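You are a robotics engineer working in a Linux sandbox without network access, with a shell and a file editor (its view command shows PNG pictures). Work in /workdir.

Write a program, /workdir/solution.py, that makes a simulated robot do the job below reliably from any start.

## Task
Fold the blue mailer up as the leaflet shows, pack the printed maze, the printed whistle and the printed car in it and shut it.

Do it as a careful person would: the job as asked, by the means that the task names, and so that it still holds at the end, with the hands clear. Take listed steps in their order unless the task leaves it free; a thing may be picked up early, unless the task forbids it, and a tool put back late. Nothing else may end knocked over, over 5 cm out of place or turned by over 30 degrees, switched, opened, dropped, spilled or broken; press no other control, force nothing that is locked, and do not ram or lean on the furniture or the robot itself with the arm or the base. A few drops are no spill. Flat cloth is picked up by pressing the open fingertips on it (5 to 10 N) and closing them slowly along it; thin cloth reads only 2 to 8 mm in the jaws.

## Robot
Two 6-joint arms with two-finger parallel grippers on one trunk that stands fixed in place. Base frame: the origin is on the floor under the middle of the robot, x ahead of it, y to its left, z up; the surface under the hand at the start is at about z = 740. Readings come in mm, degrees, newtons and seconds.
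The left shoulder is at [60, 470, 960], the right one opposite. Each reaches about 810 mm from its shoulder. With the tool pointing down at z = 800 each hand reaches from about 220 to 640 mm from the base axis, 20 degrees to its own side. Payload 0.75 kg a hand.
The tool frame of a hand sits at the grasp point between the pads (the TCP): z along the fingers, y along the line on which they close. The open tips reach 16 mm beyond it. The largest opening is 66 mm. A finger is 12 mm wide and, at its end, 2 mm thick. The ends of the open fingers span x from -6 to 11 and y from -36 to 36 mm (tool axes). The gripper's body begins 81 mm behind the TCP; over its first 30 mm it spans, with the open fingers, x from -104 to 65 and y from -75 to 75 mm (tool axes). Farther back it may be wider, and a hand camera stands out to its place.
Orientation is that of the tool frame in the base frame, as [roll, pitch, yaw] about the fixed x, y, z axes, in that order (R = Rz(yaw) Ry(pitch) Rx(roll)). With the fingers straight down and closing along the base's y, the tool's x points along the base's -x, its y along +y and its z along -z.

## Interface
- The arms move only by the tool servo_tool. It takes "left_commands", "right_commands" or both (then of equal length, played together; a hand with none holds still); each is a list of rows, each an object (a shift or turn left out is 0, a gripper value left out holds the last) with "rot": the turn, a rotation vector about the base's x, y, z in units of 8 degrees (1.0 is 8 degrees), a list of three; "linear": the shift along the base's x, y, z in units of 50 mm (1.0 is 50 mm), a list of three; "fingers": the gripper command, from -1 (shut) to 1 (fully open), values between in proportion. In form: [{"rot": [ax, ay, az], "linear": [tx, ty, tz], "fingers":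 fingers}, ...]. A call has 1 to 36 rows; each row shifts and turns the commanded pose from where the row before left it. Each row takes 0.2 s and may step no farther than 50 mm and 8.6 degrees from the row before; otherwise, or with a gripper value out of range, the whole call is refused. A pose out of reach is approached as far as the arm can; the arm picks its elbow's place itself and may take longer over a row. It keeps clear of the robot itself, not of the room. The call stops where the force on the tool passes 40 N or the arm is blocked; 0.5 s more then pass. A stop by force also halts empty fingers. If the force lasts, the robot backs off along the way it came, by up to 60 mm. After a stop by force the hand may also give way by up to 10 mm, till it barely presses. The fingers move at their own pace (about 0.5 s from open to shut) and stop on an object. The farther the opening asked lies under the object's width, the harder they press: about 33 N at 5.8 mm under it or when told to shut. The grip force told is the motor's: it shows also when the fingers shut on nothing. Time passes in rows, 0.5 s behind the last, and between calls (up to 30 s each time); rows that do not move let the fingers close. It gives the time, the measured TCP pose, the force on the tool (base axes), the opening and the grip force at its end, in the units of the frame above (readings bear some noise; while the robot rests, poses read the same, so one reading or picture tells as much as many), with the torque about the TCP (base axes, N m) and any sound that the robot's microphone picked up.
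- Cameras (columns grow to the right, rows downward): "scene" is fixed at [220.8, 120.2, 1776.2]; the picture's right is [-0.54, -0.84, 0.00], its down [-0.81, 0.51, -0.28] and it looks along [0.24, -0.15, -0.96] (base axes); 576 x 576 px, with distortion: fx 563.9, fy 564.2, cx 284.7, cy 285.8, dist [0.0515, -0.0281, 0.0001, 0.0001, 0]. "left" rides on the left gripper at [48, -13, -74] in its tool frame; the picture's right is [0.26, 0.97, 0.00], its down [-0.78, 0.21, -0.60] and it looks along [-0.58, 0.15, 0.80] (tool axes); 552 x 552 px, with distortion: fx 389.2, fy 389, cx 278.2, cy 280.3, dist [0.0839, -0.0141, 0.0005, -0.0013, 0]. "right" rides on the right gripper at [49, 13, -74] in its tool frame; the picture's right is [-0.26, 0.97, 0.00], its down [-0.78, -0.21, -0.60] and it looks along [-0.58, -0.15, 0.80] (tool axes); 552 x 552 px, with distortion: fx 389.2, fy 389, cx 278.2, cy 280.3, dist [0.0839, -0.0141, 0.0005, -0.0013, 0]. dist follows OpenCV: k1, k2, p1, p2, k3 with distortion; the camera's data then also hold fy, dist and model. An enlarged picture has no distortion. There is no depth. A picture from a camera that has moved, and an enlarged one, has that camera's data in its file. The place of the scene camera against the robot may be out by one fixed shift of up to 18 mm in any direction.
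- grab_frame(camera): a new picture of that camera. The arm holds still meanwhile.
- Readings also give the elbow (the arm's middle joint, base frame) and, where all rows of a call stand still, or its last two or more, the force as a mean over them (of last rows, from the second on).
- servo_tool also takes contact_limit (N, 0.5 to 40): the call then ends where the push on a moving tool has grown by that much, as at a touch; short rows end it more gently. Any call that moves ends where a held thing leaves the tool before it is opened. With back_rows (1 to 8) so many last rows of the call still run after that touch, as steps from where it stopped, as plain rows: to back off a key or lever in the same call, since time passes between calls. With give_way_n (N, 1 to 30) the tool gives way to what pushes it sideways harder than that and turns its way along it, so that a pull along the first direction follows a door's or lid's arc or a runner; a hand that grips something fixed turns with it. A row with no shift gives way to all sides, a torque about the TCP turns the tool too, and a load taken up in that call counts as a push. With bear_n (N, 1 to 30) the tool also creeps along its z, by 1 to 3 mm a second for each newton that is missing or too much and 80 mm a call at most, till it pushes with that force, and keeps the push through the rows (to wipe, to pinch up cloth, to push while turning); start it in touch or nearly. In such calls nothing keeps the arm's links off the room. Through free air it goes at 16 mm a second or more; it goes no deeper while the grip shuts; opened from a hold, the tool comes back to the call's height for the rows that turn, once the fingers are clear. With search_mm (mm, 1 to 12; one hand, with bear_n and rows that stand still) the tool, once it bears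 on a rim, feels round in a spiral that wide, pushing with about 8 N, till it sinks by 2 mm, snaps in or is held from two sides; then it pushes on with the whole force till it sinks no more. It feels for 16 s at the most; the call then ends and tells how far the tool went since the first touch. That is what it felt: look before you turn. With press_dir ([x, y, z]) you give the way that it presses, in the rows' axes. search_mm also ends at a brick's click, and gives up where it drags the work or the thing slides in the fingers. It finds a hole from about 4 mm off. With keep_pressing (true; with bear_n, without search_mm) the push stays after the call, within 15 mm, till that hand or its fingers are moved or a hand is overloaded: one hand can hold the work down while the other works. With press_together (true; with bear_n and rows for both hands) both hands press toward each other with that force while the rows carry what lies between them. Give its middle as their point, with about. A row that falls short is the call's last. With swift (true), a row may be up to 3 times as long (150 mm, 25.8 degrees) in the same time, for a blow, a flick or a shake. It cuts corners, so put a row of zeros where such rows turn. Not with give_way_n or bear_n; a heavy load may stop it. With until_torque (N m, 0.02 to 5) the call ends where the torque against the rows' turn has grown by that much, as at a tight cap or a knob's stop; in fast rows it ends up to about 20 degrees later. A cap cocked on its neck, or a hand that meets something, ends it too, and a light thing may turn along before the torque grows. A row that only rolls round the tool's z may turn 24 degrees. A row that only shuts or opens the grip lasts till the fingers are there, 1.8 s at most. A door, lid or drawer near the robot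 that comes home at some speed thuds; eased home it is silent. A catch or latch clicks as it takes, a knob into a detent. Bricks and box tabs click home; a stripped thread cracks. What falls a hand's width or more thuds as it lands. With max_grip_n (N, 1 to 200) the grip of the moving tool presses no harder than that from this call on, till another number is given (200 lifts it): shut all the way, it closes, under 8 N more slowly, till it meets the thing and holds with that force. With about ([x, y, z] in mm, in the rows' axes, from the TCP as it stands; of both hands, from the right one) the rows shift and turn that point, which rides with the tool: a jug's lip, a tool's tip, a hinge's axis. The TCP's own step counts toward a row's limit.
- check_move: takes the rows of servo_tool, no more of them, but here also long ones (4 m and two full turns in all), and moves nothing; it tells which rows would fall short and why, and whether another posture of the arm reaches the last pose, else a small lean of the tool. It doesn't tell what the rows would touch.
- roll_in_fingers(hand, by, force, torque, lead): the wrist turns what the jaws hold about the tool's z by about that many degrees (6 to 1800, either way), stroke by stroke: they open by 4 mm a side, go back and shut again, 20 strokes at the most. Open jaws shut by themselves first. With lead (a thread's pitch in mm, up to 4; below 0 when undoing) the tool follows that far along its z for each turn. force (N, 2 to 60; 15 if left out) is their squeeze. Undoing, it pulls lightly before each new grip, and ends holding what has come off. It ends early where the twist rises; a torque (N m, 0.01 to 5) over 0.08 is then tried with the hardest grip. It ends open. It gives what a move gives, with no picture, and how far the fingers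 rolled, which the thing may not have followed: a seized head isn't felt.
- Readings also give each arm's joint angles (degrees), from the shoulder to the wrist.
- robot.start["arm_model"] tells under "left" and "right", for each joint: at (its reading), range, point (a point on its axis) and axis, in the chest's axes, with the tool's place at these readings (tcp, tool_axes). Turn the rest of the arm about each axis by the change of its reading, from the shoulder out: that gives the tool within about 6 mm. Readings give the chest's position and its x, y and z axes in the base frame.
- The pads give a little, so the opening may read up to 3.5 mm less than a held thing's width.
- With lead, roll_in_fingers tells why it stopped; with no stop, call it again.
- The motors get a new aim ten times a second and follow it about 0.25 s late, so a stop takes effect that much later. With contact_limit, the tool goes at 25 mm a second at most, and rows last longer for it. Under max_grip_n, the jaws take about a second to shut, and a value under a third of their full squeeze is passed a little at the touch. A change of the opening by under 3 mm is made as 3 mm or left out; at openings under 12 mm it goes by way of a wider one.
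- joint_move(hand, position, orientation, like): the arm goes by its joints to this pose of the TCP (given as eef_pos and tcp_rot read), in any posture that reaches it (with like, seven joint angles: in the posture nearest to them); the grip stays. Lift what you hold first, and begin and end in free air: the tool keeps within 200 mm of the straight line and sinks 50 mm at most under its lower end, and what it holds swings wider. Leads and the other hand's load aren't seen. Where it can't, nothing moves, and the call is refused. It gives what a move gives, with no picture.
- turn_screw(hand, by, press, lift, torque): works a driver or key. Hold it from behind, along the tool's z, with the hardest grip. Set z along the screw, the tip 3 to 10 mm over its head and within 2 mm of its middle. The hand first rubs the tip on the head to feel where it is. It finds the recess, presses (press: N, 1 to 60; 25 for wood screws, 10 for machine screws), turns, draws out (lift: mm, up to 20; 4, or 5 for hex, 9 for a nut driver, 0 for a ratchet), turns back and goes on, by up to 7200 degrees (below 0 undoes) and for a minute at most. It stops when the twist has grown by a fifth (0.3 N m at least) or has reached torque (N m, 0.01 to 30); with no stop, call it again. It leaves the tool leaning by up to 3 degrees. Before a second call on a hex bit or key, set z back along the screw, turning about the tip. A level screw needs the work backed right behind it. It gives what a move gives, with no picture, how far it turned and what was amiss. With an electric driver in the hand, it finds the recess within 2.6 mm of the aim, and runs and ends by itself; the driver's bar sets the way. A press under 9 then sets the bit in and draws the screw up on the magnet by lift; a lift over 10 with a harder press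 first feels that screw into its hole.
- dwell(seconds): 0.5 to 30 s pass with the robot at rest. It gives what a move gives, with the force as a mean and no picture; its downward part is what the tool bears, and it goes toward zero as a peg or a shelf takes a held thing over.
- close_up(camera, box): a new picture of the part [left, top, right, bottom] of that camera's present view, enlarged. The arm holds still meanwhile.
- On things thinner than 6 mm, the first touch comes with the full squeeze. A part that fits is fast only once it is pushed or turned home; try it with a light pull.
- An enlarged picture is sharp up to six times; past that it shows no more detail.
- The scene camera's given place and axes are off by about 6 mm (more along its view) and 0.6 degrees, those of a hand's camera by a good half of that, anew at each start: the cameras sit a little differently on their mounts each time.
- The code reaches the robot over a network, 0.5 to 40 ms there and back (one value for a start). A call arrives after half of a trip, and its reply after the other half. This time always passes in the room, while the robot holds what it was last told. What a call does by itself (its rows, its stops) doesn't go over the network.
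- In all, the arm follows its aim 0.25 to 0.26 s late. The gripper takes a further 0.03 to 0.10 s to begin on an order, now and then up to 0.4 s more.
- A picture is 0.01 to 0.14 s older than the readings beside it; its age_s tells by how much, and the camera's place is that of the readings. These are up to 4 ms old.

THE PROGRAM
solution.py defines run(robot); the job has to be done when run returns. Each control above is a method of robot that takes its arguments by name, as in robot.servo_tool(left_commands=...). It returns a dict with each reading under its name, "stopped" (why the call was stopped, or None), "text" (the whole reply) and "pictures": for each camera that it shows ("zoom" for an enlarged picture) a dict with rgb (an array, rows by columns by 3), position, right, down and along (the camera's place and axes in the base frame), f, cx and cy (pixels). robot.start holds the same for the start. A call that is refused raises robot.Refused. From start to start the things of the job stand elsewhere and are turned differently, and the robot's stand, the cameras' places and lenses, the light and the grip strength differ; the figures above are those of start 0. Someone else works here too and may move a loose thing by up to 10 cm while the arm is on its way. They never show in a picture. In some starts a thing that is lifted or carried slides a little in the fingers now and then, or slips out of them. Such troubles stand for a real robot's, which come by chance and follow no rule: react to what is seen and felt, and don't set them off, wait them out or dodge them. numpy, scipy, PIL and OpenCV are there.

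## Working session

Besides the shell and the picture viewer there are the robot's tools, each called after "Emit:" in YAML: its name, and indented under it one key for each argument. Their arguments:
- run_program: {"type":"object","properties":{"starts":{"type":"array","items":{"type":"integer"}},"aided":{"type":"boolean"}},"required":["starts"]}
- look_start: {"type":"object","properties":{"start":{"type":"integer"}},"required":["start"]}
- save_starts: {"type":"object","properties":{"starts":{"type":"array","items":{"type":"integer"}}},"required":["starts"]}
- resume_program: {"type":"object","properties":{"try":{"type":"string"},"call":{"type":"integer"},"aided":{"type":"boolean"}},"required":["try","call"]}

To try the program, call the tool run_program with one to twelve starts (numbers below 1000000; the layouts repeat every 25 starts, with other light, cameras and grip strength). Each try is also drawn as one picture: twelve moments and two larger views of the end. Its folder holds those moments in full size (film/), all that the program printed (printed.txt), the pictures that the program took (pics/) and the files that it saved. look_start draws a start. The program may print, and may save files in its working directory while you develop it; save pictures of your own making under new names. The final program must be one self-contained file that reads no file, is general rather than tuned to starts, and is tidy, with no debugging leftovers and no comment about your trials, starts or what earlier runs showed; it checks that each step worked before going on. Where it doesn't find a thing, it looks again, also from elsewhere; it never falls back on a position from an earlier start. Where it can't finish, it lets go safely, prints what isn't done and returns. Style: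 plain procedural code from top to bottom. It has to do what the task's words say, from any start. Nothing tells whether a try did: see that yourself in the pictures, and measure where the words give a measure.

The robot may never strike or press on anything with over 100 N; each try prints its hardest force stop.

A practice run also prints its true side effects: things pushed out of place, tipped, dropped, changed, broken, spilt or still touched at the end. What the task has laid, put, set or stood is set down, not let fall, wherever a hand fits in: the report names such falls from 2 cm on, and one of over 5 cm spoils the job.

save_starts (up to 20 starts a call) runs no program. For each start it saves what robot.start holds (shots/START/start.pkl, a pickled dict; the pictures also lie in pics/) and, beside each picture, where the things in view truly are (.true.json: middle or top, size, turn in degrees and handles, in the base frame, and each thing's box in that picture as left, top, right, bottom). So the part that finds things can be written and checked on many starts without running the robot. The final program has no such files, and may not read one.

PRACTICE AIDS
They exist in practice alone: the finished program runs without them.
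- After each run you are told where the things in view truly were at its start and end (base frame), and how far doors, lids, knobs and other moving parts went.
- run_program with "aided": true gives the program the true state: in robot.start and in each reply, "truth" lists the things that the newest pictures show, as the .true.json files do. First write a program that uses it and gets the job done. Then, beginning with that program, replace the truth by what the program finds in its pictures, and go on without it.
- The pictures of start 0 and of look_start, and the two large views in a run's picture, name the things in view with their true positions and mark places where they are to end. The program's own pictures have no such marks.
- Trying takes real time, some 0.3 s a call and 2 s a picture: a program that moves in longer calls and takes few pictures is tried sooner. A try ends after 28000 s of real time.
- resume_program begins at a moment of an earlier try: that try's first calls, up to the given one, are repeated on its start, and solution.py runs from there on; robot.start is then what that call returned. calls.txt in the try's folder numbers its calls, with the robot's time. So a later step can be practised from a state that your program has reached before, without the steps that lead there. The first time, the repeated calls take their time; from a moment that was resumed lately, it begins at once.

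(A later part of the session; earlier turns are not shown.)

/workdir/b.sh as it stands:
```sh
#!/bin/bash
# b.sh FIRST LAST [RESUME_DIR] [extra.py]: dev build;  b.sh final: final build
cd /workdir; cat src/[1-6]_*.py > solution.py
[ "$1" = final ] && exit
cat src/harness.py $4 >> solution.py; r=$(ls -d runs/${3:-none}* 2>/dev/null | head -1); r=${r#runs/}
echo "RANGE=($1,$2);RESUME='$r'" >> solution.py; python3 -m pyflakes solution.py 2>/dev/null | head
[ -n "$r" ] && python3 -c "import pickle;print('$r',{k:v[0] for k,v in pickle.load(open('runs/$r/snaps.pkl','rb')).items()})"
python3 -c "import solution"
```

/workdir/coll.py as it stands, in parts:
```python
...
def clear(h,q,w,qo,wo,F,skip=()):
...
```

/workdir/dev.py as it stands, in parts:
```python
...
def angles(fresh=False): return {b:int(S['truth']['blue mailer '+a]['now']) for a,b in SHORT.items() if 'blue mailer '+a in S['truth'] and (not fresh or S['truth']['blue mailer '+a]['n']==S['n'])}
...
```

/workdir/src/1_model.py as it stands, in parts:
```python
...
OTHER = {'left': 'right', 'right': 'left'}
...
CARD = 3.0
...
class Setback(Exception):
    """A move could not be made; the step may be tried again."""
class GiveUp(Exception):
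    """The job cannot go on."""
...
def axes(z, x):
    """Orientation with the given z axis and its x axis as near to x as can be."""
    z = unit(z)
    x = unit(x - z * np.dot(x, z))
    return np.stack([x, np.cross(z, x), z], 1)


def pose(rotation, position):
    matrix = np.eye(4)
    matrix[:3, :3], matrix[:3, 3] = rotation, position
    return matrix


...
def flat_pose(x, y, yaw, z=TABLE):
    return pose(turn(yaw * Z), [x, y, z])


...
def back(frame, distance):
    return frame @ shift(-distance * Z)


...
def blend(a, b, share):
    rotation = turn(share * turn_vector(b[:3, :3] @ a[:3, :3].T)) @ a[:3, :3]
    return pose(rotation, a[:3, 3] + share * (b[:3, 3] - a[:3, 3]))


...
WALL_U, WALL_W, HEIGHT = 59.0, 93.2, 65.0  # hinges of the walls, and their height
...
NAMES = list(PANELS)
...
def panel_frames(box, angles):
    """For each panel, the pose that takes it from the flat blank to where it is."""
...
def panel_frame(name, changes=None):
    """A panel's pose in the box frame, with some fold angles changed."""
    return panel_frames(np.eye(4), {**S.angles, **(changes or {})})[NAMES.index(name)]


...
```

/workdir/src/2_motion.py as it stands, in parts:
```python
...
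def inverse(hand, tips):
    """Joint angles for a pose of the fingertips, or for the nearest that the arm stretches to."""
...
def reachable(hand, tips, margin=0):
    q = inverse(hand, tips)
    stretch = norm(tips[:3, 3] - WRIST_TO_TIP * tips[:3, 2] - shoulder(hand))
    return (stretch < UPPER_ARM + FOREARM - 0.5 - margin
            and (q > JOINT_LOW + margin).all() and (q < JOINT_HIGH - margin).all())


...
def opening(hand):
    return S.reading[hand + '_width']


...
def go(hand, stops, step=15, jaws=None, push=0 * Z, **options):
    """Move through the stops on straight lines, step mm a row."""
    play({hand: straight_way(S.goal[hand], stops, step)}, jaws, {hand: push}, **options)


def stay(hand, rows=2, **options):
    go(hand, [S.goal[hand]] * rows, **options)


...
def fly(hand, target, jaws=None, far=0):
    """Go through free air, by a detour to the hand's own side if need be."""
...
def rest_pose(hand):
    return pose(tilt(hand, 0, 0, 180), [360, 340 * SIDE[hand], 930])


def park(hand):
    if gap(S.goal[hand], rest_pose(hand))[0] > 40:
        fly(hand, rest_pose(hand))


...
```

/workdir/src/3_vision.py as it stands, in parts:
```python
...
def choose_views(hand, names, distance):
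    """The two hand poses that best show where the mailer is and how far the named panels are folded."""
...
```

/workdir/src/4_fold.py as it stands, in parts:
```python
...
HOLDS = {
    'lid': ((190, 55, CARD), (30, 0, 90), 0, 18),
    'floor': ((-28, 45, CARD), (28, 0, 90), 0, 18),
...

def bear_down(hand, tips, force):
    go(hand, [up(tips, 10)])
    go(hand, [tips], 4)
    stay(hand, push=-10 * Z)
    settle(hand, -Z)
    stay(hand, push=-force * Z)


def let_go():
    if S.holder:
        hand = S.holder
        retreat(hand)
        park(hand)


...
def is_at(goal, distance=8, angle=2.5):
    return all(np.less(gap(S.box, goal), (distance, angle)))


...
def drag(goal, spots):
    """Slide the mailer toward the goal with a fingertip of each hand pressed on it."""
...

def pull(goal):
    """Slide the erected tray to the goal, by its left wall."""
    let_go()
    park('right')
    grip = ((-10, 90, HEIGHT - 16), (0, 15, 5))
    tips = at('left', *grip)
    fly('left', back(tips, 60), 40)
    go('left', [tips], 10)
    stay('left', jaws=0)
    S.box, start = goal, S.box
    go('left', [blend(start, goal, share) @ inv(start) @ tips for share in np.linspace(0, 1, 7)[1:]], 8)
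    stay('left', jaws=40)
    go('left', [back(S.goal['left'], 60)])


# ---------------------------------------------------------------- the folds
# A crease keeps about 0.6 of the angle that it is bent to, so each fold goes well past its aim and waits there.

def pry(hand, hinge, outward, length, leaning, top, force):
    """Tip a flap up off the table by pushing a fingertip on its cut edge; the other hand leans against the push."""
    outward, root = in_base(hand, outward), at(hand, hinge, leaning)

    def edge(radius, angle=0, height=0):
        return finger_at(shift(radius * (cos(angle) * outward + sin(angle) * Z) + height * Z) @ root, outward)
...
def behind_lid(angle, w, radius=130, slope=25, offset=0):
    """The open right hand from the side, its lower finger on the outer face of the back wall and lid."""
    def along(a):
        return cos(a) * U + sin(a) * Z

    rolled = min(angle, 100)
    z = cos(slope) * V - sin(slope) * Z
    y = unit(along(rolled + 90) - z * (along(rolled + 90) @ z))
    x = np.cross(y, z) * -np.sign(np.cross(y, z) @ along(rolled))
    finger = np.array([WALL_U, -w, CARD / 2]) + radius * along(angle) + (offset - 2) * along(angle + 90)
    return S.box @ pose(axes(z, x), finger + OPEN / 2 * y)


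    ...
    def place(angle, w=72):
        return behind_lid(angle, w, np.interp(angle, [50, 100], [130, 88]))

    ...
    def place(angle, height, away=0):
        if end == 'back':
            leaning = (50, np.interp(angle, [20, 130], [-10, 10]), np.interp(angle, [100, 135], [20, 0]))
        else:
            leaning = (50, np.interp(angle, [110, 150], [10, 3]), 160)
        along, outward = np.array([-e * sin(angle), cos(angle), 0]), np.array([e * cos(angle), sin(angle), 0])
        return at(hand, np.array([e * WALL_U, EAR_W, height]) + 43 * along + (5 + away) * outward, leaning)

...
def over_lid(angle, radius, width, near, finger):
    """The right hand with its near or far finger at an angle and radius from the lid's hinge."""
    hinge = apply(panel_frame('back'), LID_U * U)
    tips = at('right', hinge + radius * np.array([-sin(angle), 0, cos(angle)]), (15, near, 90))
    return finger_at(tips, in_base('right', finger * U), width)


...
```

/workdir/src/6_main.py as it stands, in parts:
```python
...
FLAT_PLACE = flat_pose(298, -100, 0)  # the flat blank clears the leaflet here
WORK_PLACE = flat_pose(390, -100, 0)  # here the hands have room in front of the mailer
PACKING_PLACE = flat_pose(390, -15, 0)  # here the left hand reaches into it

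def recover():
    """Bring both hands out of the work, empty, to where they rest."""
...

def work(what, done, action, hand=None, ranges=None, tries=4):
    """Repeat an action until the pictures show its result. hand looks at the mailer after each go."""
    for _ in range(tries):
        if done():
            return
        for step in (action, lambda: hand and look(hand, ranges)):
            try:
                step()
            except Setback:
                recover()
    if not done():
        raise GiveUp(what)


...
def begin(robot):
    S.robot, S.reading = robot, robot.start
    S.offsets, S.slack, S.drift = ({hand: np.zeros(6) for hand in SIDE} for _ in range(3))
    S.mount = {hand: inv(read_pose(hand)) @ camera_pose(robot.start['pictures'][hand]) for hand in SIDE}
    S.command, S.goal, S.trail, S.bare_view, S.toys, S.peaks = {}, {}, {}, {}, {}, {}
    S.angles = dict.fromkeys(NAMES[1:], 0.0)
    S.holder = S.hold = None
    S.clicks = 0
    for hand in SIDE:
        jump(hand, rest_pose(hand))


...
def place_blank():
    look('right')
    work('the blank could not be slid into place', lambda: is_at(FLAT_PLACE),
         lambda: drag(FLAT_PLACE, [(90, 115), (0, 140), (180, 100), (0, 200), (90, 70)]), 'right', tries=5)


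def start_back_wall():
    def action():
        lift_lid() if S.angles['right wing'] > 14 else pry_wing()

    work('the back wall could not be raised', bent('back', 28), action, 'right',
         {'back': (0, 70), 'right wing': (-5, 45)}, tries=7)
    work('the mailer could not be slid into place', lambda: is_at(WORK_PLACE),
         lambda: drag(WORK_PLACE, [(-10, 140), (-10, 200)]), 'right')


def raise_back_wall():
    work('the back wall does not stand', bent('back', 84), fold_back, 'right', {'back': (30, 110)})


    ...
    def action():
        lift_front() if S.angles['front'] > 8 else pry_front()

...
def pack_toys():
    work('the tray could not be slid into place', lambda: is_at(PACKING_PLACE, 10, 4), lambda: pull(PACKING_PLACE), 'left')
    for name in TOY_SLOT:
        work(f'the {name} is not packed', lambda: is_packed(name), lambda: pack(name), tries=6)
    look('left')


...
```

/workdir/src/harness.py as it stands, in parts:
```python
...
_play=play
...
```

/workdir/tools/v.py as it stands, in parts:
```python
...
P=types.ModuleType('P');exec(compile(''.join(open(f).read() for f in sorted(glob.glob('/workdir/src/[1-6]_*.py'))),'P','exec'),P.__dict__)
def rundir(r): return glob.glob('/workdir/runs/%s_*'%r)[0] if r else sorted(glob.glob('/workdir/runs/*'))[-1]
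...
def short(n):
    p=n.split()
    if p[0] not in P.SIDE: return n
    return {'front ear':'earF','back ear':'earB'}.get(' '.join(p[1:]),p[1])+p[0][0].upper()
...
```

```bash
cd /workdir && python3 - <<'E'
def sub(p,a,b,n=1):
    s=open(p).read();assert s.count(a)>=1,(p,a);open(p,'w').write(s.replace(a,b) if n==0 else s.replace(a,b,n))
f='src/4_fold.py';s=open(f).read()
i=s.index("def pull(goal)");j=s.index("# ---------------------------------------------------------------- the folds")
s=s[:i]+'''def pull(goal):
    """Slide the mailer to the goal by its standing front wall."""
    let_go()
    park('left')
    start, tips = S.box, S.box @ panel_frame('front') @ pose(axes(U + 0.2 * V, -V), [-WALL_U - HEIGHT + 16, -42, 0])
    fly('right', back(tips, 60), 40)
    go('right', [tips], 10)
    stay('right', 4, jaws=0)
    S.box = goal
    go('right', [blend(start, goal, share) @ inv(start) @ tips for share in np.linspace(0, 1, 7)[1:]], 8)
    stay('right', 3, jaws=40)
    go('right', [back(S.goal['right'], 60)])


def slide(goal):
    if S.angles['front'] > 70:
        pull(goal)
    else:
        drag(goal, [(90, 115), (180, 100), (90, 70)] * (S.angles['back'] < 5) + [(-10, 140), (-10, 200)])
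    look('right')


'''+s[j:]
open(f,'w').write(s)
sub(f,"""    bear_down(hand, tips, force)
    look(OTHER[hand])
""","""    bear_down(hand, tips, force)
    before = S.box
    look(OTHER[hand])
    if not is_at(before, 12, 4):
        raise Setback('the mailer has moved')
""")
m='src/6_main.py'
sub(m,'''def work(what, done, action, hand=None, ranges=None, tries=4):
    """Repeat an action until the pictures show its result. hand looks at the mailer after each go."""
    for _ in range(tries):
        if done():
            return
        for step in (action, lambda: hand and look(hand, ranges)):
            try:
                step()
            except Setback:
                recover()
    if not done():
        raise GiveUp(what)
''','''def attempt(action, *arguments):
    try:
        action(*arguments)
    except Setback:
        recover()


def bring_to(place, distance=8, angle=2.5):
    S.place = place
    for _ in range(5):
        if not is_at(place, distance, angle):
            attempt(slide, place)


def work(what, done, action, hand=None, ranges=None, tries=4):
    """Repeat an action until the pictures show its result. hand looks at the mailer after each go."""
    for _ in range(tries):
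        if done():
            return
        if S.place is not None:
            bring_to(S.place, 18, 4.5)
        attempt(action)
        if hand:
            attempt(look, hand, ranges)
    if not done():
        raise GiveUp(what)
''')
sub(m,"S.holder = S.hold = None","S.holder = S.hold = S.place = None")
sub(m,"""    work('the blank could not be slid into place', lambda: is_at(FLAT_PLACE),
         lambda: drag(FLAT_PLACE, [(90, 115), (0, 140), (180, 100), (0, 200), (90, 70)]), 'right', tries=5)
""","    bring_to(FLAT_PLACE)\n")
sub(m,"""    work('the mailer could not be slid into place', lambda: is_at(WORK_PLACE),
         lambda: drag(WORK_PLACE, [(-10, 140), (-10, 200)]), 'right')
""","    bring_to(WORK_PLACE)\n")
sub(m,"""    work('the tray could not be slid into place', lambda: is_at(PACKING_PLACE, 10, 4), lambda: pull(PACKING_PLACE), 'left')
""","    bring_to(PACKING_PLACE)\n")
E
cat > tools/dry.py <<'E'
"""dry run of all fold actions on a perfect robot: reachability + clearances for box perturbations"""
from v import *
import copy,traceback,time
from coll import clear
S=P.S;np_=np
class R:
    class Refused(Exception): pass
def reading():
    o=dict(S.reading) if hasattr(S,'reading') else {}
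    for h in P.SIDE:
        T=P.back(S.goal[h],16);o[h+'_eef_pos']=T[:3,3];o[h+'_tcp_rot']=P.Rotation.from_matrix(T[:3,:3]).as_euler('xyz',degrees=True);o.setdefault(h+'_width',66);o[h+'_gripper_force']=0;o[h+'_ft_force']=np.zeros(3)
    return o
def call(c,**k):
    S.reading=reading();S.reading['stopped']=None
    for h in P.SIDE:
        for r in k.get(h+'_commands',[]):
            if 'fingers' in r: S.reading[h+'_width']=33*(r['fingers']+1)
    return S.reading
P.call=call;bad={};_play=P.play;CHECK=[True];LOOK=[False];_look=P.look
def play(ways,jaws=None,pushes=None,**k):
    by=[f.name for f in traceback.extract_stack() if f.name not in('play','go','stay')][-1]
    for h,w in ways.items():
        for T in w:
            if not P.reachable(h,T): bad['UNREACH %s %s q%s'%(by,h[0],P.inverse(h,T).round())]=0;break
    if by!='fly' and CHECK[0]:
        F={short(n):T for n,T in zip(P.NAMES,P.panel_frames(S.box,S.angles))}
        for h,w in ways.items():
            for m in range(len(w)-1,-1,-4):
                g=P.OTHER[h];T=ways[g][min(m,len(ways[g])-1)] if g in ways else S.goal[g]
                for a,b in clear(h,P.inverse(h,w[m]),P.opening(h),P.inverse(g,T),P.opening(g),{}).items():
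                    if b<8: bad[h[0]+'.'+a]=min(b,bad.get(h[0]+'.'+a,99))
    return _play(ways,jaws,pushes,**k)
P.play=play
def look(h,r=None):
    if LOOK[0]:
        for T in P.choose_views(h,list(r or {}),300): P.fly(h,T,66)
P.look=look
def reset(snap):
    vars(S).clear();vars(S).update(copy.deepcopy(snap));S.offsets={h:np.zeros(6) for h in P.SIDE};S.goal={h:P.rest_pose(h) for h in P.SIDE};S.command={h:P.back(S.goal[h],16) for h in P.SIDE}
    S.trail={h:[] for h in P.SIDE};S.holder=S.hold=None;S.peaks={};S.angles=dict.fromkeys(P.NAMES[1:],0.);S.reading=reading()
def seq():
    F,W,K=P.FLAT_PLACE,P.WORK_PLACE,P.PACKING_PLACE
    return [(F,'pry_wing'),(F,'lift_lid'),(F,'drag',W,[(-10,140),(-10,200)]),(W,'fold_back'),(W,'pry_front'),(W,'lift_front'),(W,'fold_front'),(W,'pull',W),(W,'fold_ear','right','back'),(W,'fold_ear','right','front'),(W,'fold_ear','left','back'),(W,'fold_ear','left','front'),
     (W,'straighten','back'),(W,'straighten','front'),(W,'pry_side','left'),(W,'lift_side','left'),(W,'roll_side','left'),(W,'latch_side','left',-10),(W,'flatten_wing','right'),(W,'pry_side','right'),(W,'lift_side','right'),(W,'roll_side','right'),(W,'latch_side','right',-10),
     (W,'pull',K),(K,'pull',K),(K,'fold_tuck'),(K,'fold_wing','right'),(K,'fold_wing','left'),(K,'close_lid')]
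def dry(snap,d,only=None):
    reset(snap)
    for place,name,*a in seq():
        S.box=place@P.flat_pose(*d,0);bad.clear()
        if S.holder and name!='close_lid': S.holder=S.hold=None;S.goal={h:P.rest_pose(h) for h in P.SIDE}
        try: getattr(P,name)(*a)
        except P.Setback as e:
            bad['SETBACK %s in %s'%(e,[f.name for f in traceback.extract_tb(e.__traceback__)][1:-1])]=0;S.holder=None;S.goal={h:P.rest_pose(h) for h in P.SIDE}
        if bad and (not only or name in only): print(d,name,*[x for x in a if isinstance(x,str)],' '.join('%s=%.0f'%kv for kv in bad.items()))
if __name__=='__main__':
    snap=pickle.load(open(rundir(sys.argv[1])+'/snaps.pkl','rb'));snap=snap[max(snap)][1]
    for d in eval(sys.argv[2]): dry(snap,d,sys.argv[3:])
E
time python3 tools/dry.py 065 "[(0,0,0),(0,0,4.5),(0,0,-4.5),(15,0,0),(-15,0,0),(0,15,0),(0,-15,0)]"
```

```text
(0, 0, 0) roll_side left l.rail/other.cube=8
(0, 0, 0) roll_side right r.rail/other.cube=8
(0, 0, 4.5) roll_side left l.rail/other.cube=8
(0, 0, 4.5) roll_side right r.rail/other.cube=8
(0, 0, -4.5) pry_wing SETBACK no free way in ['pry_wing', 'hold']=0
(0, 0, -4.5) fold_back UNREACH fold_back r q[  21.   34.  133.  110.   60. -175.]=0 SETBACK out of reach in ['fold_back', 'go', 'play']=0
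(0, 0, -4.5) roll_side left l.rail/other.cube=8
(0, 0, -4.5) roll_side right r.rail/other.cube=8
(0, 0, -4.5) close_lid UNREACH close_lid r q[ 62.  32.  91. -27.  36. 176.]=0 SETBACK out of reach in ['close_lid', 'go', 'play']=0
(15, 0, 0) pry_wing UNREACH bear_down l q[ 43.  71.  25.  24.  65. 126.]=0 SETBACK out of reach in ['pry_wing', 'hold', 'bear_down', 'go', 'play']=0
(15, 0, 0) roll_side left l.rail/other.cube=8
(15, 0, 0) roll_side right r.rail/other.cube=8
(-15, 0, 0) lift_lid l.rail/trunk=3
(-15, 0, 0) fold_back UNREACH fold_back r q[  20.   35.  132.  105.   61. -176.]=0 SETBACK out of reach in ['fold_back', 'go', 'play']=0
(-15, 0, 0) pry_front r.rail/trunk=7
(-15, 0, 0) lift_front r.rail/trunk=6
(-15, 0, 0) fold_front r.rail/trunk=1
(-15, 0, 0) roll_side left l.rail/other.cube=8
(-15, 0, 0) roll_side right r.rail/other.cube=8
(-15, 0, 0) close_lid UNREACH close_lid r q[ 64.  30.  96. -29.  32. 175.]=0 SETBACK out of reach in ['close_lid', 'go', 'play']=0
(0, 15, 0) roll_side left l.rail/other.cube=8
(0, 15, 0) roll_side right r.rail/other.cube=8
(0, -15, 0) pry_wing UNREACH bear_down l q[ 45.  71.  26.  23.  64. 128.]=0 SETBACK out of reach in ['pry_wing', 'hold', 'bear_down', 'go', 'play']=0
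(0, -15, 0) roll_side left l.rail/other.cube=8
(0, -15, 0) roll_side right r.rail/other.cube=8
real	0m52.518s
user	0m51.066s
sys	0m0.403s
```

```bash
cd /workdir && cat > tools/sub.py <<'E'
import glob
def sub(p,a,b,n=1):
    p=glob.glob('/workdir/src/%s*'%p)[0];s=open(p).read();assert s.count(a)>=1,(p,a);open(p,'w').write(s.replace(a,b) if n==0 else s.replace(a,b,n))
def cut(p,a,b,new):
    p=glob.glob('/workdir/src/%s*'%p)[0];s=open(p).read();i=s.index(a);j=s.index(b,i+1) if b else len(s);open(p,'w').write(s[:i]+new+s[j:])
E
cd tools; python3 - <<'E'
from sub import *
sub('4',"'lid': ((190, 55, CARD), (30, 0, 90), 0, 18)","'lid': ((190, 68, CARD), (36, 5, 90), 0, 20)")
sub('4',"rolled = min(angle, 100)","rolled = min(angle, 92)")
sub('4',"(15, near, 90))","(15, near, 84))")
sub('6',"WORK_PLACE = flat_pose(390, -100, 0)","WORK_PLACE = flat_pose(395, -100, 0)")
sub('6',"PACKING_PLACE = flat_pose(390, -15, 0)","PACKING_PLACE = flat_pose(395, -15, 0)")
sub('6',"bring_to(S.place, 18, 4.5)","bring_to(S.place, 14, 4)")
E
python3 dry.py 065 "[(0,0,-4.5),(15,0,0),(-14,0,0),(0,-15,0)]" | grep -v roll_side; cd ..; ./b.sh 0 6
```

```text
(0, 0, -4.5) close_lid UNREACH close_lid r q[ 61.  32.  90. -23.  37. 177.]=0 SETBACK out of reach in ['close_lid', 'go', 'play']=0
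(15, 0, 0) close_lid UNREACH close_lid r q[ 61.  33.  91. -25.  33. 175.]=0 SETBACK out of reach in ['close_lid', 'go', 'play']=0
(-14, 0, 0) lift_lid l.rail/trunk=4
(-14, 0, 0) fold_front r.rail/trunk=7
(-14, 0, 0) close_lid UNREACH close_lid r q[ 62.  30.  95. -26.  33. 177.]=0 SETBACK out of reach in ['close_lid', 'go', 'play']=0
(0, -15, 0) close_lid UNREACH close_lid r q[ 60.  30.  97. -27.  30. 177.]=0 SETBACK out of reach in ['close_lid', 'go', 'play']=0
```

```bash
cd /workdir && sed -i 's/(15, near, 84))/(15, near, 96))/' src/4_fold.py && python3 tools/dry.py 065 "[(0,0,-4.5),(-14,0,0),(0,-15,0)]" close_lid; ./b.sh 0 6
```

```text
(no output)
```

Emit:
run_program:
  starts: [3]
  aided: true

```text
start 3: the program ran to its end; ended at 158 s after 83 calls; force stops 0; side effects: none; picture: runs/066_start3/film.png
truly, at the start (base frame, mm): blue mailer middle [325.0, -43.0, 741.0], turned -85.0 degrees; printed maze middle [397.0, 268.0, 748.0], turned -177.0 degrees; blue mailer inside top [329.0, -43.0, 743.0], turned -85.0 degrees; printed whistle middle [603.0, 107.0, 748.0], turned -79.0 degrees; printed car middle [510.0, 215.0, 749.0], turned -163.0 degrees; blue mailer back wall middle [417.0, -36.0, 741.0], turned to -0.0 degrees (shut 90.0, open 0.0); blue mailer right outer wall middle [336.0, -169.0, 741.0], turned to -0.0 degrees (shut 90.0, open 0.0); blue mailer front wall middle [234.0, -51.0, 741.0], turned to 0.0 degrees (shut 90.0, open 0.0); blue mailer right back ear middle [425.0, -152.0, 741.0], turned to 0.0 degrees (shut 90.0, open 0.0); blue mailer left outer wall middle [315.0, 82.0, 741.0], turned to -0.0 degrees (shut 90.0, open 0.0); blue mailer right wall top middle [339.0, -205.0, 741.0], turned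 to 0.0 degrees (shut 90.0, open 0.0); blue mailer left back ear middle [406.0, 80.0, 741.0], turned to 0.0 degrees (shut 90.0, open 0.0); blue mailer right front ear middle [245.0, -167.0, 741.0], turned to -0.0 degrees (shut 90.0, open 0.0); blue mailer lid middle [506.0, -29.0, 741.0], turned to -0.0 degrees (shut 90.0, open 0.0); blue mailer left front ear middle [226.0, 65.0, 741.0], turned to -0.0 degrees (shut 90.0, open 0.0); blue mailer right lid wing middle [515.0, -134.0, 741.0], turned to 0.0 degrees (shut 90.0, open 0.0)
truly, at the end (base frame, mm): blue mailer middle [325.0, -43.0, 741.0], turned -85.0 degrees; printed maze middle [378.0, 348.0, 748.0], turned -156.0 degrees; blue mailer inside top [329.0, -43.0, 743.0], turned -85.0 degrees; printed whistle middle [550.0, 350.0, 748.0], turned 12.0 degrees; printed car middle [458.0, 349.0, 749.0], turned -155.0 degrees; blue mailer right wall top middle [339.0, -205.0, 741.0], turned to 0.0 degrees (shut 90.0, open 0.0); blue mailer right outer wall middle [336.0, -169.0, 741.0], turned to -0.0 degrees (shut 90.0, open 0.0); blue mailer right inner wall middle [341.0, -240.0, 741.0], turned to 0.0 degrees (shut 90.0, open 0.0); blue mailer right front ear middle [245.0, -167.0, 741.0], turned to -0.0 degrees (shut 90.0, open 0.0); blue mailer right back ear middle [425.0, -152.0, 741.0], turned to 0.0 degrees (shut 90.0, open 0.0); transfer tape middle [285.0, 230.0, 750.0], turned -99.0 degrees; blue mailer front wall middle [234.0, -51.0, 741.0], turned to 0.0 degrees (shut 90.0, open 0.0); blue mailer back wall middle [417.0, -36.0, 741.0], turned to -0.0 degrees (shut 90.0, open 0.0); blue mailer left inner wall middle [309.0, 153.0, 741.0], turned to 0.0 degrees (shut 90.0, open 0.0); blue mailer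 right lid wing middle [515.0, -134.0, 741.0], turned to 0.0 degrees (shut 90.0, open 0.0); blue mailer left wall top middle [312.0, 118.0, 741.0], turned to 0.0 degrees (shut 90.0, open 0.0)
truly, parts that move: blue mailer back wall turns from 90 (shut) to 0 (open) degrees: -0 at the start, -0 to -0 on the way, -0 at the end; blue mailer right outer wall turns from 90 (shut) to 0 (open) degrees: -0 at the start, -0 to -0 on the way, -0 at the end; blue mailer front wall turns from 90 (shut) to 0 (open) degrees: 0 at the start, 0 to 0 on the way, 0 at the end; blue mailer right back ear turns from 90 (shut) to 0 (open) degrees: 0 at the start, 0 to 0 on the way, 0 at the end; blue mailer left outer wall turns from 90 (shut) to 0 (open) degrees: -0 at the start, -0 to -0 on the way, -0 at the end; blue mailer right wall top turns from 90 (shut) to 0 (open) degrees: 0 at the start, 0 to 0 on the way, 0 at the end; blue mailer left back ear turns from 90 (shut) to 0 (open) degrees: 0 at the start, 0 to 0 on the way, 0 at the end; blue mailer right front ear turns from 90 (shut) to 0 (open) degrees: -0 at the start, -0 to -0 on the way, -0 at the end
crash
```

```bash
cd /workdir && cat $(ls -d runs/*|tail -1)/out.txt
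```

```text
== step 0 call 2 t 3 real 1
  cal misfit 0.34 [6, 6] [ 0.7  0.3 -0.3 -2.5  1.4  1. ] [ 0.7  0.6 -0.6 -2.1  1.1 -0.5]
== step 1 call 31 t 73 real 39
31 set_aside car
   35 car [507. 217.] 17 [24. 52.] [510.0, 215.0, 749.0] -163.0 0
   48 car [455. 351.] 25 [24. 52.] [458.0, 349.0, 749.0] -155.0 0
48 set_aside whistle
   50 whistle [597. 120.] -62 [25. 51.] [603.0, 107.0, 748.0] -79.0 0
   63 whistle [535. 350.] 29 [26. 51.] [550.0, 350.0, 748.0] 12.0 0
63 set_aside maze
   65 maze [395. 270.] 94 [45. 45.] [397.0, 268.0, 748.0] -177.0 0
   78 maze [376. 350.] 24 [45. 45.] [378.0, 348.0, 748.0] -156.0 0
== step 2 call 79 t 152 real 68
   83 see 0.96 322,-44,5.1 e-3,0,0.4
Traceback (most recent call last):
  File "solution.py", line 1800, in run
    if i<min(last,len(STEPS)): STEPS[i]()
                               ~~~~~~~~^^
  File "solution.py", line 1628, in place_blank
    bring_to(FLAT_PLACE)
    ~~~~~~~~^^^^^^^^^^^^
  File "solution.py", line 1586, in bring_to
    attempt(slide, place)
    ~~~~~~~^^^^^^^^^^^^^^
  File "solution.py", line 1577, in attempt
    action(*arguments)
    ~~~~~~^^^^^^^^^^^^
  File "solution.py", line 1038, in slide
    drag(goal, [(90, 115), (180, 100), (90, 70)] * (S.angles['back'] < 5) + [(-10, 140), (-10, 200)])
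               ~~~~~~~~~~~~~~~~~~~~~~~~~~~~~~~~~~^~~~~~~~~~~~~~~~~~~~~~~~
TypeError: can't multiply sequence by non-int of type 'numpy.bool'
```

```bash
cd /workdir/tools && python3 - <<'E'
from sub import *
sub('4',"""        drag(goal, [(90, 115), (180, 100), (90, 70)] * (S.angles['back'] < 5) + [(-10, 140), (-10, 200)])
""","""        on_lid = [(90, 115), (180, 100), (90, 70)] if S.angles['back'] < 5 else []
        drag(goal, on_lid + [(-10, 140), (-10, 200)])
""")
E
cd ..; cat > o.sh <<'E'
#!/bin/bash
# o.sh [N]: out.txt of the last N runs
cd /workdir; for d in $(ls -d runs/*|tail -${1:-1}); do echo "## $d"; cat $d/out.txt; done; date
E
chmod +x o.sh; ./b.sh 2 6 066
```

```text
066_start3 {0: 2, 1: 31, 2: 79}
```

Emit:
resume_program:
  try: "066_start3"
  call: 79
  aided: true

```text
start 3: the program ran to its end; ended at 588 s after 182 calls; force stops 0; side effects: order box left side is still touched; picture: runs/067_start3/film.png
truly, at the start (base frame, mm): blue mailer middle [325.0, -43.0, 741.0], turned -85.0 degrees; printed maze middle [397.0, 268.0, 748.0], turned -177.0 degrees; blue mailer inside top [329.0, -43.0, 743.0], turned -85.0 degrees; printed whistle middle [603.0, 107.0, 748.0], turned -79.0 degrees; printed car middle [510.0, 215.0, 749.0], turned -163.0 degrees; blue mailer back wall middle [417.0, -36.0, 741.0], turned to -0.0 degrees (shut 90.0, open 0.0); blue mailer right outer wall middle [336.0, -169.0, 741.0], turned to -0.0 degrees (shut 90.0, open 0.0); blue mailer front wall middle [234.0, -51.0, 741.0], turned to 0.0 degrees (shut 90.0, open 0.0); blue mailer right back ear middle [425.0, -152.0, 741.0], turned to 0.0 degrees (shut 90.0, open 0.0); blue mailer left outer wall middle [315.0, 82.0, 741.0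], turned to -0.0 degrees (shut 90.0, open 0.0); blue mailer right wall top middle [339.0, -205.0, 741.0], turned to 0.0 degrees (shut 90.0, open 0.0); blue mailer left back ear middle [406.0, 80.0, 741.0], turned to 0.0 degrees (shut 90.0, open 0.0); blue mailer right front ear middle [245.0, -167.0, 741.0], turned to -0.0 degrees (shut 90.0, open 0.0); blue mailer lid middle [506.0, -29.0, 741.0], turned to -0.0 degrees (shut 90.0, open 0.0); blue mailer left front ear middle [226.0, 65.0, 741.0], turned to -0.0 degrees (shut 90.0, open 0.0); blue mailer right lid wing middle [515.0, -134.0, 741.0], turned to 0.0 degrees (shut 90.0, open 0.0)
truly, at the end (base frame, mm): blue mailer middle [396.0, -97.0, 742.0], turned -89.0 degrees; printed maze middle [378.0, 348.0, 748.0], turned -156.0 degrees; blue mailer inside top [400.0, -97.0, 743.0], turned -89.0 degrees; printed whistle middle [550.0, 350.0, 748.0], turned 12.0 degrees; printed car middle [458.0, 349.0, 749.0], turned -155.0 degrees; blue mailer left wall top middle [394.0, 64.0, 741.0], turned to 1.4 degrees (shut 90.0, open 0.0); blue mailer left outer wall middle [394.0, 28.0, 741.0], turned to -0.2 degrees (shut 90.0, open 0.0); blue mailer left inner wall middle [393.0, 100.0, 742.0], turned to 0.2 degrees (shut 90.0, open 0.0); blue mailer left back ear middle [461.0, 19.0, 772.0], turned to -10.0 degrees (shut 90.0, open 0.0); blue mailer left front ear middle [329.0, 17.0, 773.0], turned to -11.2 degrees (shut 90.0, open 0.0); blue mailer left lid wing middle [464.0, 10.0, 864.0], turned to 0.6 degrees (shut 90.0, open 0.0); blue mailer right front ear middle [332.0, -214.0, 773.0], turned to -11.2 degrees (shut 90.0, open 0.0); blue mailer back wall middle [458.0, -97.0, 774.0], turned to 84.7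 degrees (shut 90.0, open 0.0); blue mailer front wall middle [336.0, -98.0, 774.0], turned to 87.7 degrees (shut 90.0, open 0.0); blue mailer right lid wing middle [460.0, -202.0, 865.0], turned to 17.7 degrees (shut 90.0, open 0.0); blue mailer lid middle [466.0, -96.0, 864.0], turned to 1.1 degrees (shut 90.0, open 0.0)
truly, parts that move: blue mailer back wall turns from 90 (shut) to 0 (open) degrees: -0 at the start, -0.1 to 86.2 on the way, 84.7 at the end; blue mailer right outer wall turns from 90 (shut) to 0 (open) degrees: -0 at the start, -0 to 0.2 on the way, 0 at the end; blue mailer front wall turns from 90 (shut) to 0 (open) degrees: 0 at the start, 0 to 147 on the way, 87.7 at the end; blue mailer right back ear turns from 90 (shut) to 0 (open) degrees: 0 at the start, -23.3 to 0 on the way, -10.1 at the end; blue mailer left outer wall turns from 90 (shut) to 0 (open) degrees: -0 at the start, -0.2 to 2 on the way, -0.2 at the end; blue mailer right wall top turns from 90 (shut) to 0 (open) degrees: 0 at the start, 0 to 0.4 on the way, 0.2 at the end; blue mailer left back ear turns from 90 (shut) to 0 (open) degrees: 0 at the start, -23.3 to 0.1 on the way, -10 at the end; blue mailer right front ear turns from 90 (shut) to 0 (open) degrees: -0 at the start, -24.9 to -0 on the way, -11.2 at the end
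ok
```

```bash
cd /workdir && ./o.sh
```

```text
## runs/067_start3
== step 2 call 79 t 152 real 41
   83 see 0.96 322,-43,5.1 e-3,0,0.4
83 drag
   100 see 0.94 299,-102,1.5 e-3,-1,0.5
== step 3 call 100 t 188 real 57
100 pry_wing
   111 see 0.95 300,-102,1.4 e-2,-1,0.4
   125 see 0.89 298,-102,1.3 e-4,-2,0.4 wingR=21
125 lift_lid
   137 see 0.95 299,-101,1.2 e-3,-1,0.4
   147 see 0.90 300,-100,2.7 e-4,-1,0.4 back=44
147 drag
   166 see 0.93 389,-100,-1.2 e-4,-1,0.5 back=39
== step 4 call 166 t 341 real 130
166 fold_back
   177 see 0.94 390,-101,-1.4 e-3,-1,0.4
   186 see 0.82 388,-100,-1.7 e-4,-0,0.4 back=86 earBL=-0(-10) earBR=-1(-10) wingR=18
== step 5 call 186 t 414 real 166
186 pry_front
   198 see 0.84 390,-99,-1.8 e-2,-0,0.1 earBL=-0(-10) earBR=-1(-10)
   212 see 0.84 392,-97,-0.4 e-1,1,0.3 front=3(6) earBL=-0(-10) earBR=-1(-10)
212 pry_front
   226 see 0.78 392,-97,0.0 e-2,1,0.3 front=25 earBL=-1(-10) earBR=-1(-10)
226 lift_front
   237 see 0.81 392,-98,0.0 e-1,0,0.3 front=47 earBL=-1(-10) earBR=-1(-10)
237 fold_front
   249 see 0.79 391,-98,-0.0 e-2,-0,0.2 earBL=-1(-10) earBR=-1(-10)
   261 see 0.89 395,-97,0.7 e-1,1,-0.0 front=88 back=84 earFL=-10 earBL=-1(-10) earFR=-11 earBR=-2(-10)
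== step 6 call 261 t 588 real 250
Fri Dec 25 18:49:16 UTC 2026
```

```bash
cd /workdir/tools && python3 - <<'E'
from sub import *
sub('6',"""fold_back, 'right', {'back': (30, 110)})""","""fold_back, 'right',
         {'back': (30, 110), 'right back ear': (-35, 15), 'left back ear': (-35, 15)})""")
E
cd ..; ./b.sh 6 10 067
```

```text
067_start3 {2: 79, 3: 100, 4: 166, 5: 186, 6: 261}
```

Emit:
resume_program:
  try: "067_start3"
  call: 261
  aided: true

```text
start 3: the program ran to its end; ended at 927 s after 117 calls; force stops 0; side effects: none; picture: runs/068_start3/film.png
truly, at the start (base frame, mm): blue mailer middle [325.0, -43.0, 741.0], turned -85.0 degrees; printed maze middle [397.0, 268.0, 748.0], turned -177.0 degrees; blue mailer inside top [329.0, -43.0, 743.0], turned -85.0 degrees; printed whistle middle [603.0, 107.0, 748.0], turned -79.0 degrees; printed car middle [510.0, 215.0, 749.0], turned -163.0 degrees; blue mailer back wall middle [417.0, -36.0, 741.0], turned to -0.0 degrees (shut 90.0, open 0.0); blue mailer right outer wall middle [336.0, -169.0, 741.0], turned to -0.0 degrees (shut 90.0, open 0.0); blue mailer front wall middle [234.0, -51.0, 741.0], turned to 0.0 degrees (shut 90.0, open 0.0); blue mailer right back ear middle [425.0, -152.0, 741.0], turned to 0.0 degrees (shut 90.0, open 0.0); blue mailer left outer wall middle [315.0, 82.0, 741.0], turned to -0.0 degrees (shut 90.0, open 0.0); blue mailer right wall top middle [339.0, -205.0, 741.0], turned to 0.0 degrees (shut 90.0, open 0.0); blue mailer left back ear middle [406.0, 80.0, 741.0], turned to 0.0 degrees (shut 90.0, open 0.0); blue mailer right front ear middle [245.0, -167.0, 741.0], turned to -0.0 degrees (shut 90.0, open 0.0); blue mailer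 lid middle [506.0, -29.0, 741.0], turned to -0.0 degrees (shut 90.0, open 0.0); blue mailer left front ear middle [226.0, 65.0, 741.0], turned to -0.0 degrees (shut 90.0, open 0.0); blue mailer right lid wing middle [515.0, -134.0, 741.0], turned to 0.0 degrees (shut 90.0, open 0.0)
truly, at the end (base frame, mm): blue mailer middle [400.0, -117.0, 741.0], turned -89.0 degrees; printed maze middle [378.0, 348.0, 748.0], turned -156.0 degrees; blue mailer inside top [404.0, -117.0, 743.0], turned -89.0 degrees; printed whistle middle [550.0, 350.0, 748.0], turned 12.0 degrees; printed car middle [458.0, 349.0, 749.0], turned -155.0 degrees; blue mailer left lid wing middle [467.0, -10.0, 864.0], turned to 1.2 degrees (shut 90.0, open 0.0); blue mailer left inner wall middle [399.0, -6.0, 823.0], turned to 25.3 degrees (shut 90.0, open 0.0); blue mailer left wall top middle [399.0, 16.0, 796.0], turned to 53.9 degrees (shut 90.0, open 0.0); blue mailer right lid wing middle [462.0, -221.0, 865.0], turned to 18.0 degrees (shut 90.0, open 0.0); blue mailer left outer wall middle [399.0, -3.0, 767.0], turned to 51.7 degrees (shut 90.0, open 0.0); blue mailer left front ear middle [366.0, -27.0, 774.0], turned to 89.4 degrees (shut 90.0, open 0.0); blue mailer right inner wall middle [402.0, -314.0, 742.0], turned to -0.1 degrees (shut 90.0, open 0.0); blue mailer left back ear middle [435.0, -27.0, 775.0], turned to 90.3 degrees (shut 90.0, open 0.0); blue mailer right wall top middle [402.0, -279.0, 742.0], turned to 0.1 degrees (shut 90.0, open 0.0); blue mailer right front ear middle [368.0, -208.0, 774.0], turned to 88.4 degrees (shut 90.0, open 0.0); blue mailer tuck flap middle [474.0, -116.0, 950.0], turned to 0.1 degrees (shut 90.0, open 0.0)
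truly, parts that move: blue mailer back wall turns from 90 (shut) to 0 (open) degrees: -0 at the start, -0.1 to 92.3 on the way, 85.5 at the end; blue mailer right outer wall turns from 90 (shut) to 0 (open) degrees: -0 at the start, -0 to 0.4 on the way, 0.4 at the end; blue mailer front wall turns from 90 (shut) to 0 (open) degrees: 0 at the start, 0 to 147 on the way, 87.9 at the end; blue mailer right back ear turns from 90 (shut) to 0 (open) degrees: 0 at the start, -23.3 to 155.1 on the way, 92.5 at the end; blue mailer left outer wall turns from 90 (shut) to 0 (open) degrees: -0 at the start, -0.2 to 90.4 on the way, 51.7 at the end; blue mailer right wall top turns from 90 (shut) to 0 (open) degrees: 0 at the start, 0 to 0.4 on the way, 0.1 at the end; blue mailer left back ear turns from 90 (shut) to 0 (open) degrees: 0 at the start, -23.3 to 152.7 on the way, 90.3 at the end; blue mailer right front ear turns from 90 (shut) to 0 (open) degrees: -0 at the start, -24.9 to 148.5 on the way, 88.4 at the end
Not done: the left side is not rolled in
```

```bash
cd /workdir && ./o.sh
```

```text
## runs/068_start3
== step 6 call 261 t 588 real 176
261 fold_ear right back
   272 see 0.91 396,-97,0.9 e-1,0,-0.1 back=77 earBL=-1(-10) earBR=92 wingR=17
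272 fold_ear right front
    close 275 fold_ear r.rail/earFR=3
   282 see 0.89 393,-98,1.2 e-3,-1,0.3 front=82 earBL=-1(-10) earFR=88
== step 7 call 282 t 671 real 217
282 fold_ear left back
   294 see 0.81 395,-97,1.5 e-1,1,0.6 earBL=-1(-10)
   304 see 0.89 393,-96,1.1 e-3,2,0.1 earBL=91
304 fold_ear left front
   314 see 0.85 394,-97,1.2 e-2,1,0.2 earFL=89
== step 8 call 314 t 773 real 266
314 straighten back
   322 see 0.90 393,-96,1.2 e-3,2,0.1 back=88
322 straighten front
   330 see 0.92 394,-96,1.3 e-2,1,0.2 front=88
330 pry_side left
   344 see 0.90 394,-97,1.6 e-2,1,0.5 topL=15(0) innerL=3(17)
344 lift_side left
    close 349 lift_side l.rail/innerL=3
   356 LOST 0.83 394,-97,1.6 e-2,1,0.6 outerL=50 topL=15(1) innerL=3(17)
   360 see 0.83 393,-98,1.0 e-3,0,0.0 topL=16(1) innerL=3(17)
360 roll_side left
    367 STOP stopped in row 3 (left hand): the held thing left the tool; the commanded pose is now the measured one ['wrapped', 'roll_side']
    SETBACK 367 roll_side stopped in row 3 (left hand): the held thing left the tool; the commanded pose is now the measured one
367 recover
   378 see 0.88 397,-118,0.5 e-3,-1,-0.1 back=85 outerL=72(52) topL=40(54) innerL=3(25)
GIVEUP the left side is not rolled in
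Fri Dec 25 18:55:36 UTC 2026
```

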